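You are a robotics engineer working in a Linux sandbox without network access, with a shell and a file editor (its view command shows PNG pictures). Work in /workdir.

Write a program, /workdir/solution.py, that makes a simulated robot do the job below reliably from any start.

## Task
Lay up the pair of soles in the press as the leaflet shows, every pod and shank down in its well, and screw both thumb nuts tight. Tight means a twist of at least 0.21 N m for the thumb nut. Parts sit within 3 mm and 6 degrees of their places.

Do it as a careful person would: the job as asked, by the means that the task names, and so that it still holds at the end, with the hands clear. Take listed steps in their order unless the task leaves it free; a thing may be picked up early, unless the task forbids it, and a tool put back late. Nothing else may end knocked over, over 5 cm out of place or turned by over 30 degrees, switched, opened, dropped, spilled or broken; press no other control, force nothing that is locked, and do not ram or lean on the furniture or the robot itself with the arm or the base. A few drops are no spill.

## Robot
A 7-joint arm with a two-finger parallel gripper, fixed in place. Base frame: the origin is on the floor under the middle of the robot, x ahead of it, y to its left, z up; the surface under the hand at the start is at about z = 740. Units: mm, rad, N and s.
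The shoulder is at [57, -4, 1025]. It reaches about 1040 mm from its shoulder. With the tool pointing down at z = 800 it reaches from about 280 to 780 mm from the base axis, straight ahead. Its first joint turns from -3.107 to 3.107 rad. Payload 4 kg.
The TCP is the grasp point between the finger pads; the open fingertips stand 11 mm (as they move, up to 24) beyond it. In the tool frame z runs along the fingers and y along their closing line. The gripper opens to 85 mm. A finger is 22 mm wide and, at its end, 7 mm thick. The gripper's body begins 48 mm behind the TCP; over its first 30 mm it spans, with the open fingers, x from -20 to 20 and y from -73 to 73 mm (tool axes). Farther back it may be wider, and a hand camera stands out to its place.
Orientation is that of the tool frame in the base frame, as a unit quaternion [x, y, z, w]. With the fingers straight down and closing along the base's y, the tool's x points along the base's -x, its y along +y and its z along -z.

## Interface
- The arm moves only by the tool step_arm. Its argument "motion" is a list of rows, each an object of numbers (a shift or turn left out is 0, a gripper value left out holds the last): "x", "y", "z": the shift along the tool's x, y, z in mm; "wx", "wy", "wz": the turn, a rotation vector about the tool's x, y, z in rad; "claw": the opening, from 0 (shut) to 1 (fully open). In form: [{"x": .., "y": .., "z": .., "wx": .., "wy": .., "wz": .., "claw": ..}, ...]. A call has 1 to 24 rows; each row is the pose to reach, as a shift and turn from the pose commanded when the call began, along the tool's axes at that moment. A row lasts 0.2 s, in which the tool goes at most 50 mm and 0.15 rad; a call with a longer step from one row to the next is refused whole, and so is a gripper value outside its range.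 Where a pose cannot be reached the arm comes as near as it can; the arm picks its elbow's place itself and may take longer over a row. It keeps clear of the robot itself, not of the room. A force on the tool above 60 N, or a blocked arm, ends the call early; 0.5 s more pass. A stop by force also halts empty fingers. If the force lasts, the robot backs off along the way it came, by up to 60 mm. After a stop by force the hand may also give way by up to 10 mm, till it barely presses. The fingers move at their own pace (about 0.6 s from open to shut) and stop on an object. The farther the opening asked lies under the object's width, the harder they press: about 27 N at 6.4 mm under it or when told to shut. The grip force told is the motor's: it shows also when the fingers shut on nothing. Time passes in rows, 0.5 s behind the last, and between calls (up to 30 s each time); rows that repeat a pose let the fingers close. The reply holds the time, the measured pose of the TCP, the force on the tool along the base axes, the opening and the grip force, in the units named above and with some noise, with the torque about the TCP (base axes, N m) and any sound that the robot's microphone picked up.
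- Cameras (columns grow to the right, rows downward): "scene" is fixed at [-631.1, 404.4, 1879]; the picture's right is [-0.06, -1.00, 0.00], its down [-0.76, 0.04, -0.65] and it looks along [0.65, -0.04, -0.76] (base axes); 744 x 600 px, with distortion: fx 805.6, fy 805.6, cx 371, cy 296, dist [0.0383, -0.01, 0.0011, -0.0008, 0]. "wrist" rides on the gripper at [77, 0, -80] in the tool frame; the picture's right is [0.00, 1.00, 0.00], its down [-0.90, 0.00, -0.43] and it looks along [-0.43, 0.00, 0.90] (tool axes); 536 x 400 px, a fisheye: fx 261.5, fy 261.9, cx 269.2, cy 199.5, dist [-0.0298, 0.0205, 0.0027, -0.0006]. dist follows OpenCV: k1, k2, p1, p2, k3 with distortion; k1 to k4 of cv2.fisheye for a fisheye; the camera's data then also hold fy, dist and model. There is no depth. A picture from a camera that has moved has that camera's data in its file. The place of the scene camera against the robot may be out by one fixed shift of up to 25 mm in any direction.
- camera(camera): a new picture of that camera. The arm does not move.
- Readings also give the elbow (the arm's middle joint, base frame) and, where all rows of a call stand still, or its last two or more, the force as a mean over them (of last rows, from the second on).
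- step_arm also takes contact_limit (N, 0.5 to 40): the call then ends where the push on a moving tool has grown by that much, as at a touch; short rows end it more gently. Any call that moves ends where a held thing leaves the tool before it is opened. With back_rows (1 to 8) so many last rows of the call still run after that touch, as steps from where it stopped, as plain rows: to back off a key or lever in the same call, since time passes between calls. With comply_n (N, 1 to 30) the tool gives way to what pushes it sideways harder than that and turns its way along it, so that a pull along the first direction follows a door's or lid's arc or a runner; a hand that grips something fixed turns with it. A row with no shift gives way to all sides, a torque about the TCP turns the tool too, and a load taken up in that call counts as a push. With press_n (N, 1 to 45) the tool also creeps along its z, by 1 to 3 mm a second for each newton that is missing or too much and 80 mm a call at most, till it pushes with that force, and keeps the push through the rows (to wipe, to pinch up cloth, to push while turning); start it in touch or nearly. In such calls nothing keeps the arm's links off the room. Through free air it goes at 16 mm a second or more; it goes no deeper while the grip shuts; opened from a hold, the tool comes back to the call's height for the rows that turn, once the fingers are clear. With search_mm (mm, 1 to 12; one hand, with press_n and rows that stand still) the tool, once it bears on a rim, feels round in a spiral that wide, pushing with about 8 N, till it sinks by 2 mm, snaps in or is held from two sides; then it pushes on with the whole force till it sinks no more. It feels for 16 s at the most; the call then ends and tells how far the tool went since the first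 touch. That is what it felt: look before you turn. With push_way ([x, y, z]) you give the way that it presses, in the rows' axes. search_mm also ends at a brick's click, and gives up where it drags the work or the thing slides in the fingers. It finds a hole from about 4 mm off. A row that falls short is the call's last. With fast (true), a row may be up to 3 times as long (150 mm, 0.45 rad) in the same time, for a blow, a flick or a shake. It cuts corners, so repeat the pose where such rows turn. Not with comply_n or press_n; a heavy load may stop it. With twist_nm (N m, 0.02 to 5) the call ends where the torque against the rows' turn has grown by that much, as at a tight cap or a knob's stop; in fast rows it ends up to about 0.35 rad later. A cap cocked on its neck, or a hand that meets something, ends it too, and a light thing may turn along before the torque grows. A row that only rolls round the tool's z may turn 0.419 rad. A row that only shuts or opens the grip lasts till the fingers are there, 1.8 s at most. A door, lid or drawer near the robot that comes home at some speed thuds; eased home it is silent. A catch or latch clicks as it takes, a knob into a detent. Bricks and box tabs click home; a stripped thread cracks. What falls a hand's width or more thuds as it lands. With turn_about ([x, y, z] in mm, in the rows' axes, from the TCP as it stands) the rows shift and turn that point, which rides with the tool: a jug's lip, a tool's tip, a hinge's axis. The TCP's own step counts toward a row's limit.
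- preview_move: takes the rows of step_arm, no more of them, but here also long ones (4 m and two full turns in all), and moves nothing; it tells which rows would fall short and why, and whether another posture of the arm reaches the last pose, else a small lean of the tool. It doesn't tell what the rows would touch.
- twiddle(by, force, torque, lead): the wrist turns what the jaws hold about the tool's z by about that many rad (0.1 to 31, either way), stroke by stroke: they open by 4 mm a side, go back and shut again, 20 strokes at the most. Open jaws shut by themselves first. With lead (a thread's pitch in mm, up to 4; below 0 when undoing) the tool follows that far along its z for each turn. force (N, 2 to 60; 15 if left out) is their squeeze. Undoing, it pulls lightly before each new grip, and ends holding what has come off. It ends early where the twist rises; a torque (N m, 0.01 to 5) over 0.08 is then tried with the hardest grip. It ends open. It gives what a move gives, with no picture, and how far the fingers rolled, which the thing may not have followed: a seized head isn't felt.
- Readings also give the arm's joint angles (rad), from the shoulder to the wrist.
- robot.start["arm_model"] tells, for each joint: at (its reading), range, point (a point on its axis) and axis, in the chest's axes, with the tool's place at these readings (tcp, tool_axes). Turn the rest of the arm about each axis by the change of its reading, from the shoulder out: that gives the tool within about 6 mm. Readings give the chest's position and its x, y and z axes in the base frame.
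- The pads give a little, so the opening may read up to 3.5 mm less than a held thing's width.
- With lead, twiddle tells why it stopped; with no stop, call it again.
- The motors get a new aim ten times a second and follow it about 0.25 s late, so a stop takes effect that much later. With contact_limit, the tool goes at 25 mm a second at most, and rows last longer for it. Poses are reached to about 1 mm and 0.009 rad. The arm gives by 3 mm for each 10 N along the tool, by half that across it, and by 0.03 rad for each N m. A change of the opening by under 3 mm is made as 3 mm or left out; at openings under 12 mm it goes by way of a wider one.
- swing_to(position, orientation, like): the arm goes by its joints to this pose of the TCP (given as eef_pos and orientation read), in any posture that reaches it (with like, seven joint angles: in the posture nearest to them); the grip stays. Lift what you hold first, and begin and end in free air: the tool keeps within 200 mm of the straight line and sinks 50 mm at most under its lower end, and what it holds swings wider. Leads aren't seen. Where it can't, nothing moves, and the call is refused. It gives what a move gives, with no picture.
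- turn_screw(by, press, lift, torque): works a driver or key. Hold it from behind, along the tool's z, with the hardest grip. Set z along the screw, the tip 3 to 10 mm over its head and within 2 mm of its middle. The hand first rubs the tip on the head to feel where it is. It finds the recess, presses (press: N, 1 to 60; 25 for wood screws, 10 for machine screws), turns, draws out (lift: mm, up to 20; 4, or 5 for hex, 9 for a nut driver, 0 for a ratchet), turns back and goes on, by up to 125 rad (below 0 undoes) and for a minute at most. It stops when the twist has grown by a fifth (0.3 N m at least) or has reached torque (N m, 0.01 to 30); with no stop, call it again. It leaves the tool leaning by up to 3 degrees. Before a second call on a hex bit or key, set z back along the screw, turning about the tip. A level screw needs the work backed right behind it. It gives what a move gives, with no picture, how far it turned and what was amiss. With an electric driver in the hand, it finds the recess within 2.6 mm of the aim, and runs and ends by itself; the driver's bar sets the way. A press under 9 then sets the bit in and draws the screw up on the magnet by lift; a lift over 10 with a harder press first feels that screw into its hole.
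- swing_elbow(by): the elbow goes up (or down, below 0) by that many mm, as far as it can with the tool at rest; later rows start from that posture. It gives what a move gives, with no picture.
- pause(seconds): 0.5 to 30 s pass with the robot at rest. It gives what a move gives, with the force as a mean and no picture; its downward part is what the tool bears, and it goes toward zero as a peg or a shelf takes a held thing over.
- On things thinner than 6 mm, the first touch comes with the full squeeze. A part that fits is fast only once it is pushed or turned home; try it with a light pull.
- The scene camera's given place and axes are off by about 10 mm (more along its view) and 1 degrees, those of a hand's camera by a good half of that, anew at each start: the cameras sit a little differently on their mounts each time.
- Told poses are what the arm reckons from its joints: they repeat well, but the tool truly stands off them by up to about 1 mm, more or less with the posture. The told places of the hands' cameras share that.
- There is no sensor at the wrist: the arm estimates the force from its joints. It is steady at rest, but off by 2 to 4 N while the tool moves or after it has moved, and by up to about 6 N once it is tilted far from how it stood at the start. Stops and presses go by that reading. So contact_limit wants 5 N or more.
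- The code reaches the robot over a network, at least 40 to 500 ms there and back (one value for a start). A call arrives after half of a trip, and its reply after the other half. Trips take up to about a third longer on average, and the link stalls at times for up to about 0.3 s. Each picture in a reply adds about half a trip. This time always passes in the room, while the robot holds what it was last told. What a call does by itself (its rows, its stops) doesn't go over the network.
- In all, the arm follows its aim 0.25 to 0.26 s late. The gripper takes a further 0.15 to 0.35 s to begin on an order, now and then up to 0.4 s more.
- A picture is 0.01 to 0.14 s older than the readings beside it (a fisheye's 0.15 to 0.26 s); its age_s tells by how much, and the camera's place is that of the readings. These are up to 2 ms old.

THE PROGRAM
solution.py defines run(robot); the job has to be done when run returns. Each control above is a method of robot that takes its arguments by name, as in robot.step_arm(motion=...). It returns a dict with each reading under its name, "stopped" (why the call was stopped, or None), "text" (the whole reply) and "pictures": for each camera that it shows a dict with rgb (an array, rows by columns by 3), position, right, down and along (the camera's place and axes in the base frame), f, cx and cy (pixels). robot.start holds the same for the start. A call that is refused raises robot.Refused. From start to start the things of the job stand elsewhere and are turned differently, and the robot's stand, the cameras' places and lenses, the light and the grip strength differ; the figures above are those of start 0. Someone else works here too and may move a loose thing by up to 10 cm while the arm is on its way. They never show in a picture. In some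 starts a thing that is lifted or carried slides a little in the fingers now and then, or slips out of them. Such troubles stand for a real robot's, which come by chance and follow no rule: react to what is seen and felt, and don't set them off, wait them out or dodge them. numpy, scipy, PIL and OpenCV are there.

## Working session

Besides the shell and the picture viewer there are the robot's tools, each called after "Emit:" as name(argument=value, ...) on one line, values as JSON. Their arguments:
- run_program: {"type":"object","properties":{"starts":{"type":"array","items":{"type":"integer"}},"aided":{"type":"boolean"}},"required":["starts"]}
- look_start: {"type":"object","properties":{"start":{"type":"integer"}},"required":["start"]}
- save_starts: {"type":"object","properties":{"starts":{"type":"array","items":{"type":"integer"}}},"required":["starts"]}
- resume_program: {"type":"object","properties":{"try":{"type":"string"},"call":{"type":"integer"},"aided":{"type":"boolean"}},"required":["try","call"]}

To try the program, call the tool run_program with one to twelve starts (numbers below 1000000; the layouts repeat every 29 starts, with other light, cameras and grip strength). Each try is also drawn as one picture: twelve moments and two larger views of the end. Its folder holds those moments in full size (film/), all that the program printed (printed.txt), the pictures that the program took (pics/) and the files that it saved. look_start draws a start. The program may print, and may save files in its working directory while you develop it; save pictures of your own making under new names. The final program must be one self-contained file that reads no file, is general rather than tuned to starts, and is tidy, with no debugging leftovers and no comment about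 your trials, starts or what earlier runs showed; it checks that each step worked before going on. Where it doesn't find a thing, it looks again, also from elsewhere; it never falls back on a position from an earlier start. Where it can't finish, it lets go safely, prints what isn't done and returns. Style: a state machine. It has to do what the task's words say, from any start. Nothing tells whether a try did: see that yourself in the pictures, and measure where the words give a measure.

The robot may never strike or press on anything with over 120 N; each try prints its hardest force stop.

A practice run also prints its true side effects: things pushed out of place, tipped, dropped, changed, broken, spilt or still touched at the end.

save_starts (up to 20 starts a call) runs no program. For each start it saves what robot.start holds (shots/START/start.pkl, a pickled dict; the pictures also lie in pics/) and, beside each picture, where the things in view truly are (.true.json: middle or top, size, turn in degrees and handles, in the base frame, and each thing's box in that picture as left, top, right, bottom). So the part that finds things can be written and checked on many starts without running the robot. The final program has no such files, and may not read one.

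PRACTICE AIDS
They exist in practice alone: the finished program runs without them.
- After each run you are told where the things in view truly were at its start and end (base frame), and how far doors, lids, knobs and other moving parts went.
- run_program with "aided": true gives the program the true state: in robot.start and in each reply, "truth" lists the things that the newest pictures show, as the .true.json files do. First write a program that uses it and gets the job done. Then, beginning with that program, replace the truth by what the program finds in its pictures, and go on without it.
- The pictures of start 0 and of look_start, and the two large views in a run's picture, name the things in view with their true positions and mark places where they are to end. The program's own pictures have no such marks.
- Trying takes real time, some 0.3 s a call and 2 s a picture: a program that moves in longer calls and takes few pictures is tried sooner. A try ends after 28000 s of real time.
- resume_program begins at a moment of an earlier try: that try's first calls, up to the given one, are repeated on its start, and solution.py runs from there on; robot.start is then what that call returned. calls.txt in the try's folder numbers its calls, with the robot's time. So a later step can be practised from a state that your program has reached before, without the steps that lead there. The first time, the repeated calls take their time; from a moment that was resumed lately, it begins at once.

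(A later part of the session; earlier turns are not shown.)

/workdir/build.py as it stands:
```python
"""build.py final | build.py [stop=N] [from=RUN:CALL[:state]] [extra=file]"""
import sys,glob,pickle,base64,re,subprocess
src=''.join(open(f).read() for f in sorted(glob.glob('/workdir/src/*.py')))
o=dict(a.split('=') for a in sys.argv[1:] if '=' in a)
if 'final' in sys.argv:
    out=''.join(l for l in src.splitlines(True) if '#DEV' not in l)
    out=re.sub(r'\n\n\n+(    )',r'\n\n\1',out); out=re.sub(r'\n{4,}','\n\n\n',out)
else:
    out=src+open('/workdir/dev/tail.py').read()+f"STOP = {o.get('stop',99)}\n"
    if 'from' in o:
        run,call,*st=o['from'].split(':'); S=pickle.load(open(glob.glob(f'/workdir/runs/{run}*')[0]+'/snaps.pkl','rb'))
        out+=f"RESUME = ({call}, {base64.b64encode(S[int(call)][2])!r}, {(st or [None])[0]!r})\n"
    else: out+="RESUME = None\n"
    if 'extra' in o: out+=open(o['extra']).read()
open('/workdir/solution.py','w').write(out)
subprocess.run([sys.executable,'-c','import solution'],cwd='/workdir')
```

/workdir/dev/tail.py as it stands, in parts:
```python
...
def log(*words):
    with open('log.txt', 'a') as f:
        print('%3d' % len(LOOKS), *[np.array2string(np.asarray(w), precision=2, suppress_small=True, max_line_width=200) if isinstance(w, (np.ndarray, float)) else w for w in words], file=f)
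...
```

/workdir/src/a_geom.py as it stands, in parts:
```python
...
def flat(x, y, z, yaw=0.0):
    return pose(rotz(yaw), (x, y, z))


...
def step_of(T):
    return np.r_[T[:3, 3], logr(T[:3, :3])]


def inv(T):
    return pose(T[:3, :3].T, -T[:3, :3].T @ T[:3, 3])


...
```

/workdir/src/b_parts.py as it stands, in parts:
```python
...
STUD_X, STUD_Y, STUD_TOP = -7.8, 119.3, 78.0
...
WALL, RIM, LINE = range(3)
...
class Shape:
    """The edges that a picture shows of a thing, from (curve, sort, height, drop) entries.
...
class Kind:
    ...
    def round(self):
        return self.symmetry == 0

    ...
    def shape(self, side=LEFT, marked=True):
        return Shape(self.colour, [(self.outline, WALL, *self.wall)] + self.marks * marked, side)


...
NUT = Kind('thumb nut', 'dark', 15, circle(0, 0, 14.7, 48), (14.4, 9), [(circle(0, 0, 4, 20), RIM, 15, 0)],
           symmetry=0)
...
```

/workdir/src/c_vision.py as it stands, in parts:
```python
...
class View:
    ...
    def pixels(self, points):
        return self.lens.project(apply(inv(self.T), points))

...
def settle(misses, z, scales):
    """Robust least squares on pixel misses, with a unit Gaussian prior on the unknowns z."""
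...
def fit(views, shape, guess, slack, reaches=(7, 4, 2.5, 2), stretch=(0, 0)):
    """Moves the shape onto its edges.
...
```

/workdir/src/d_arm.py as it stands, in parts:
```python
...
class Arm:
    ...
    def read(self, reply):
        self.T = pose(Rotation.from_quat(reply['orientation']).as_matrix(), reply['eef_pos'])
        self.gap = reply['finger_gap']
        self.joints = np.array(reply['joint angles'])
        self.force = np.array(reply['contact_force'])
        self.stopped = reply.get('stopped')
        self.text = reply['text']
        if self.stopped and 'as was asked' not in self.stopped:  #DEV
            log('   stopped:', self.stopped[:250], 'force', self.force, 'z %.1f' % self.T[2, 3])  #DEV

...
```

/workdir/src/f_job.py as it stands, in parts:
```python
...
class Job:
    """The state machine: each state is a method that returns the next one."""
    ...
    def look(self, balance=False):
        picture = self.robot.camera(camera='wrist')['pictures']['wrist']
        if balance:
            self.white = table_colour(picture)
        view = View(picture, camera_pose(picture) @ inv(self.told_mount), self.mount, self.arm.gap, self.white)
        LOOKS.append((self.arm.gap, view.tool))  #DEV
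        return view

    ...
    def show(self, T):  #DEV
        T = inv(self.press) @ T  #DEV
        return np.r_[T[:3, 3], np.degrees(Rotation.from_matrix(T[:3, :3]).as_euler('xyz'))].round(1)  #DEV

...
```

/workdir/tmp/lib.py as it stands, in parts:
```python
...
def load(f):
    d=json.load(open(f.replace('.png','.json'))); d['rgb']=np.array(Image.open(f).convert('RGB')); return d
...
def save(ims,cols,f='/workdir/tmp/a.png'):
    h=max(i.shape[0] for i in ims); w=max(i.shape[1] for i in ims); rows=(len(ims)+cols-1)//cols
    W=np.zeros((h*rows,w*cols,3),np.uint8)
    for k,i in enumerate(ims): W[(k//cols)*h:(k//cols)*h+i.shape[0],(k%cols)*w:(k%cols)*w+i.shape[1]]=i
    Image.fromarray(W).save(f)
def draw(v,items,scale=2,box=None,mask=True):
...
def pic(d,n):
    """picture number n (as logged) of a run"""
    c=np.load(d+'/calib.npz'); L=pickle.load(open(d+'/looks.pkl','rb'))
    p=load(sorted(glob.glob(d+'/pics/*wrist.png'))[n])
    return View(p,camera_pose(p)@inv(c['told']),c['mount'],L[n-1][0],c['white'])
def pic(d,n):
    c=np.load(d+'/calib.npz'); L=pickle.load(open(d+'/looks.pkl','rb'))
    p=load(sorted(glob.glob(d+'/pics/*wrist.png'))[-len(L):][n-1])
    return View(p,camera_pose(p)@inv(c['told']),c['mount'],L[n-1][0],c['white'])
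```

```bash
cd /workdir; cat runs/018*/log.txt | cut -c1-900; cat runs/018*/calls.txt | tail -8
```

```text
  0    stopped: stopped in row 2: it sank and bears again, or is held from two sides; the commanded pose is now the measured one force [ 0.  -0.8 -1.9] z 850.0
  0 search [-0.35  0.48  7.85 -0.29  0.06 -0.25] [ 0.  -0.8 -1.9] mean force: [-0.31, -2.09, 4.83] | torque: [-0.1, 0.12, -0.01] | finger_gap: 28.9 | gripper_force: 36.7 | joints allow a turn about the tool's z of: [3.665, -3.84] | the tool went since the first touch: [-1.8, 0.5, -9.9] | stopped in row 2: it sank and bears again, or is held from two sides; the commanded pose is now the measured one
  1 back [  0.09   1.03   2.35  -0.55   0.41 119.72] [-3.  -1.7  2.3] torque: [-0.31, 0.21, -0.35] | finger_gap: 29.2 | gripper_force: 36.1 | joints allow a turn about the tool's z of: [5.76, -1.745]
  1    stopped: stopped in row 1: the torque grew by the amount asked; the commanded pose is now the measured one force [ 1.6 -0.5 -0.4] z 844.5
  1 on [  0.01   1.01   2.35  -0.4    0.37 113.74] [ 1.6 -0.5 -0.4] torque: [-0.14, 0.33, -0.03] | finger_gap: 29.2 | gripper_force: 35.7 | joints allow a turn about the tool's z of: [5.76, -1.745] | stopped in row 1: the torque grew by the amount asked; the commanded pose is now the measured one
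  2 pull [  0.05   0.96   2.25  -0.53   0.4  113.74] [ 1.  -0.8 -1.7] torque: [-0.13, 0.32, 0.02] | finger_gap: 29.2 | gripper_force: 36.1 | joints allow a turn about the tool's z of: [5.76, -1.745] | stopped in row 4: the force on the tool changed by as much as was asked; the commanded pose now lies on the row's line, as far along as the tool got
355 672.9 s camera
356 679.1 s step_arm
357 679.3 s camera
358 683.3 s step_arm
359 684.5 s step_arm
360 684.7 s camera
361 686.5 s step_arm
362 686.7 s camera
```

```bash
cd /workdir; cat > dev/x2.py <<'E'
def _short(t): return ' | '.join(l for l in t.splitlines() if not l.startswith(('chest','elbow','joint angles','orientation','clock','eef_pos','contact_f','joints allow','mean f')))
def rep(self, what):
    log(what, step_of(inv(self.goal) @ self.arm.T @ self.held) * [1, 1, 1, 57.3, 57.3, 57.3], self.arm.force, _short(self.arm.text))
def nut(self):
    v = self.look()
    f = fit([v], NUT.shape(), flat(*self.goal[:2, 3], (self.arm.T @ self.held)[2, 3]), (0.3, 0.3, 4, 0, 0, 0), (12, 7, 4, 2))
    log('   nut', self.show(f.T), f.seen, f.match)
def x_go(self):
    a = self.arm
    r = self.robot.step_arm(motion=[{}, {}], press_n=8, search_mm=2.5); a.settle(r); rep(self, 'search')
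    nut(self)
    for k in range(3):
        r = self.robot.twiddle(by=12.56, lead=1.25, torque=0.06); a.settle(r); rep(self, 'tw'); nut(self)
Job.x_go = x_go
E
python build.py from=017:355:x_go extra=dev/x2.py
```

```text
(no output)
```

Emit:
resume_program(try="017_start4", call=355)

```text
start 4: the program ran to its end; ended at 869 s after 8 calls; force stops 0; side effects: none; picture: runs/019_start4/film.png
truly, at the start (base frame, mm): left outsole middle [498.0, 346.0, 744.0], turned -87.0 degrees; left midsole middle [616.0, -203.0, 748.0], turned -74.0 degrees; left press board middle [598.0, 634.0, 752.0], turned 68.0 degrees; yellow heel pod middle [383.0, 656.0, 745.0], turned -171.0 degrees; red ball pod middle [429.0, 590.0, 745.0], turned 19.0 degrees; green small pod middle [321.0, 145.0, 745.0], turned -93.0 degrees; green small pod middle [345.0, 349.0, 745.0], turned -87.0 degrees; white arch shank middle [367.0, 494.0, 745.0], turned -3.0 degrees; right outsole middle [556.0, -69.0, 744.0], turned -89.0 degrees; right midsole middle [504.0, 482.0, 748.0], turned -96.0 degrees; right press board middle [516.0, -397.0, 752.0], turned 136.0 degrees; yellow heel pod middle [342.0, -108.0, 745.0], turned -79.0 degrees; red ball pod middle [349.0, -314.0, 745.0], turned 73.0 degrees; green small pod middle [416.0, 36.0, 745.0], turned -73.0 degrees; green small pod middle [409.0, -253.0, 745.0], turned -89.0 degrees; white arch shank middle [392.0, -181.0, 745.0], turned -63.0 degrees
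truly, at the end (base frame, mm): left outsole middle [555.0, 199.0, 756.0], turned -91.0 degrees; left midsole middle [555.0, 199.0, 768.0], turned -90.0 degrees; left press board middle [555.0, 201.0, 789.0], turned -90.0 degrees; right outsole middle [554.0, 90.0, 756.0], turned -89.0 degrees; right midsole middle [554.0, 89.0, 768.0], turned -90.0 degrees; right press board middle [554.0, 89.0, 789.0], turned -90.0 degrees; red clamp bar middle [547.0, 144.0, 807.0], turned -90.0 degrees; thumb nut middle [317.0, 535.0, 747.0], turned -94.0 degrees; thumb nut middle [546.0, 264.0, 819.0], turned 16.0 degrees; leaflet middle [830.0, 118.0, 873.0], turned -92.0 degrees
```

```bash
cd /workdir; cat runs/019*/log.txt | grep -v "  stopped:" | cut -c1-900; cat runs/019*/calls.txt | tail -8
```

```text
  0 search [-0.35  0.48  7.85 -0.29  0.06 -0.25] [ 0.  -0.8 -1.9] torque: [-0.1, 0.12, -0.01] | finger_gap: 28.9 | gripper_force: 36.6 | the tool went since the first touch: [-1.8, 0.5, -9.9] | stopped in row 2: it sank and bears again, or is held from two sides; the commanded pose is now the measured one
  1    nut [ -7.9 119.4  68.9   0.    0.    0.2] 0.76 0.73
  1 tw [  -1.68    1.46    5.14   -0.34    0.2  -180.01] [-0.8 -1.9 -1.5] torque: [0.04, 0.13, -0.1] | finger_gap: 44.0 | gripper_force: 0.0 | fingers rolled: 12.566 | strokes: 5
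  2    nut [ -7.9 119.5  63.4   0.    0.    0.2] 1. 0.54
  2 tw [  -0.17    2.06    2.85    0.76    0.83 -179.9 ] [-0.7  0.  -1.3] torque: [-0.2, 0.05, 0.08] | finger_gap: 44.0 | gripper_force: 0.2 | fingers rolled: 12.566 | strokes: 5
  3    nut [ -7.9 119.4  61.    0.    0.    0.2] 1. 0.51
  3 tw [  -0.41    1.9    -0.45    0.95   -0.52 -178.59] [ 2.   1.2 -0.5] torque: [-0.34, 0.45, 0.01] | finger_gap: 44.0 | gripper_force: 0.0 | fingers rolled: 12.566 | strokes: 7
  4    nut [ -7.8 119.3  58.5   0.    0.    0.2] 1. 0.52
356 679.1 s step_arm
357 679.3 s camera
358 733.6 s twiddle
359 733.9 s camera
360 796.4 s twiddle
361 796.6 s camera
362 869.0 s twiddle
363 869.2 s camera
```

```bash
cd /workdir; python - <<'E'
s=open('dev/x2.py').read()
s=s[:s.index('def x_go')]+'''def x_go(self):
    a = self.arm
    a.settle(self.robot.start)
    for k, tq in enumerate((0.06, 0.3, 0.3, 0.4)):
        r = self.robot.twiddle(by=9, lead=1.25, torque=tq); a.settle(r); rep(self, 'tw %.2f' % tq); nut(self)
Job.x_go = x_go
'''
open('dev/x2.py','w').write(s)
E
python build.py from=017:355:x_go extra=dev/x2.py
```

```text
(no output)
```

Emit:
resume_program(try="019_start4", call=362)

```text
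start 4: the program ran to its end; ended at 988 s after 8 calls; force stops 0; side effects: none; picture: runs/020_start4/film.png
truly, at the start (base frame, mm): left outsole middle [498.0, 346.0, 744.0], turned -87.0 degrees; left midsole middle [616.0, -203.0, 748.0], turned -74.0 degrees; left press board middle [598.0, 634.0, 752.0], turned 68.0 degrees; yellow heel pod middle [383.0, 656.0, 745.0], turned -171.0 degrees; red ball pod middle [429.0, 590.0, 745.0], turned 19.0 degrees; green small pod middle [321.0, 145.0, 745.0], turned -93.0 degrees; green small pod middle [345.0, 349.0, 745.0], turned -87.0 degrees; white arch shank middle [367.0, 494.0, 745.0], turned -3.0 degrees; right outsole middle [556.0, -69.0, 744.0], turned -89.0 degrees; right midsole middle [504.0, 482.0, 748.0], turned -96.0 degrees; right press board middle [516.0, -397.0, 752.0], turned 136.0 degrees; yellow heel pod middle [342.0, -108.0, 745.0], turned -79.0 degrees; red ball pod middle [349.0, -314.0, 745.0], turned 73.0 degrees; green small pod middle [416.0, 36.0, 745.0], turned -73.0 degrees; green small pod middle [409.0, -253.0, 745.0], turned -89.0 degrees; white arch shank middle [392.0, -181.0, 745.0], turned -63.0 degrees
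truly, at the end (base frame, mm): left outsole middle [555.0, 199.0, 756.0], turned -90.0 degrees; left midsole middle [555.0, 199.0, 768.0], turned -90.0 degrees; left press board middle [555.0, 200.0, 789.0], turned -90.0 degrees; right outsole middle [554.0, 90.0, 756.0], turned -89.0 degrees; right midsole middle [554.0, 89.0, 768.0], turned -90.0 degrees; right press board middle [554.0, 89.0, 789.0], turned -90.0 degrees; red clamp bar middle [546.0, 145.0, 816.0], turned -90.0 degrees; thumb nut middle [317.0, 535.0, 747.0], turned -94.0 degrees; thumb nut middle [546.0, 264.0, 816.0], turned 60.0 degrees; leaflet middle [830.0, 118.0, 873.0], turned -92.0 degrees
```

```bash
cd /workdir; cat runs/020*/log.txt | grep -v "  stopped:" | cut -c1-900; cat runs/020*/calls.txt | tail -9
```

```text
  0 tw 0.06 [  -1.34    1.13   -2.46    0.78   -0.74 -154.37] [ 0.3 -0.4 -1.2] torque: [-0.02, 0.14, -0.06] | finger_gap: 44.0 | gripper_force: 0.0 | fingers rolled: 9.006 | strokes: 4
  1    nut [ -8.  119.4  56.3   0.    0.    0.2] 1. 0.48
  1 tw 0.30 [  -0.52    1.87   -4.36    0.54   -1.33 -130.46] [ 0.6  0.2 -0.7] torque: [-0.2, 0.22, -0.19] | finger_gap: 44.0 | gripper_force: 0.1 | fingers rolled: 9.006 | strokes: 4
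  2    nut [ -8.2 119.4  55.1   0.    0.    0.2] 1. 0.42
  2 tw 0.30 [  -0.41    1.91   -4.06    0.66   -1.59 -141.83] [ 0.9  0.4 -0.2] torque: [-0.29, 0.23, -0.12] | finger_gap: 43.5 | gripper_force: 0.2 | fingers rolled: 0.035 | strokes: 2 | stopped: the twist at the wrist rose to the torque asked for
  3    nut [ -7.9 119.4  54.8   0.    0.    0.2] 1. 0.38
  3 tw 0.40 [   0.13    1.71   -4.06    0.85   -1.74 -155.24] [ 1.5 -1.4  0. ] torque: [-0.06, 0.39, -0.13] | finger_gap: 44.8 | gripper_force: 0.1 | fingers rolled: 0.122 | strokes: 2 | stopped: the twist at the wrist rose to the torque asked for
  4    nut [ -8.  119.5  54.5   0.    0.    0.2] 1. 0.4
362 869.0 s twiddle
363 916.1 s twiddle
364 916.3 s camera
365 961.2 s twiddle
366 961.5 s camera
367 974.2 s twiddle
368 974.4 s camera
369 987.3 s twiddle
370 987.5 s camera
```

```bash
cd /workdir; cat > tmp/t1.py <<'E'
exec(open('tmp/lib.py').read())
ims=[]
for d,n,z in (('runs/019_start4',1,67.5),('runs/019_start4',2,65),('runs/019_start4',3,62.5),('runs/019_start4',4,60),('runs/020_start4',1,58.2),('runs/020_start4',2,56.4)):
    c=np.load(d+'/calib.npz'); v=pic(d,n); T=c['press']@flat(STUD_X,STUD_Y,z)
    for sh in (NUT.shape(marked=False),Shape('dark',[(NUT.outline,WALL,15,15)]),Shape('dark',[(NUT.outline,WALL,15,0)])):
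        f=fit([v],sh,T,(0.05,0.05,4,0,0,0),(7,4,2)); print(z,(f.T[2,3]-T[2,3]).round(2),round(f.match,2),end=' | ')
    print()
    u=v.pixels(T[:3,3]+[0,0,8]).round().astype(int)
    ims.append(draw(v,[(Shape('dark',[(NUT.outline,WALL,15,15)]),T)],4,(u[0]-55,u[1]-55,u[0]+55,u[1]+55)))
save(ims,3)
E
python tmp/t1.py
```

```text
67.5 1.63 0.63 | 67.5 0.99 0.59 | 67.5 1.07 0.43 | 
65 -1.6 0.5 | 65 -2.09 0.48 | 65 -2.06 0.54 | 
62.5 -1.72 0.48 | 62.5 -2.35 0.48 | 62.5 -2.24 0.65 | 
60 -1.68 0.5 | 60 -2.23 0.54 | 60 -2.19 0.6 | 
58.2 -2.24 0.44 | 58.2 -2.39 0.38 | 58.2 -2.17 0.33 | 
56.4 -1.77 0.25 | 56.4 -1.32 0.31 | 56.4 -2.25 0.23 | 
```

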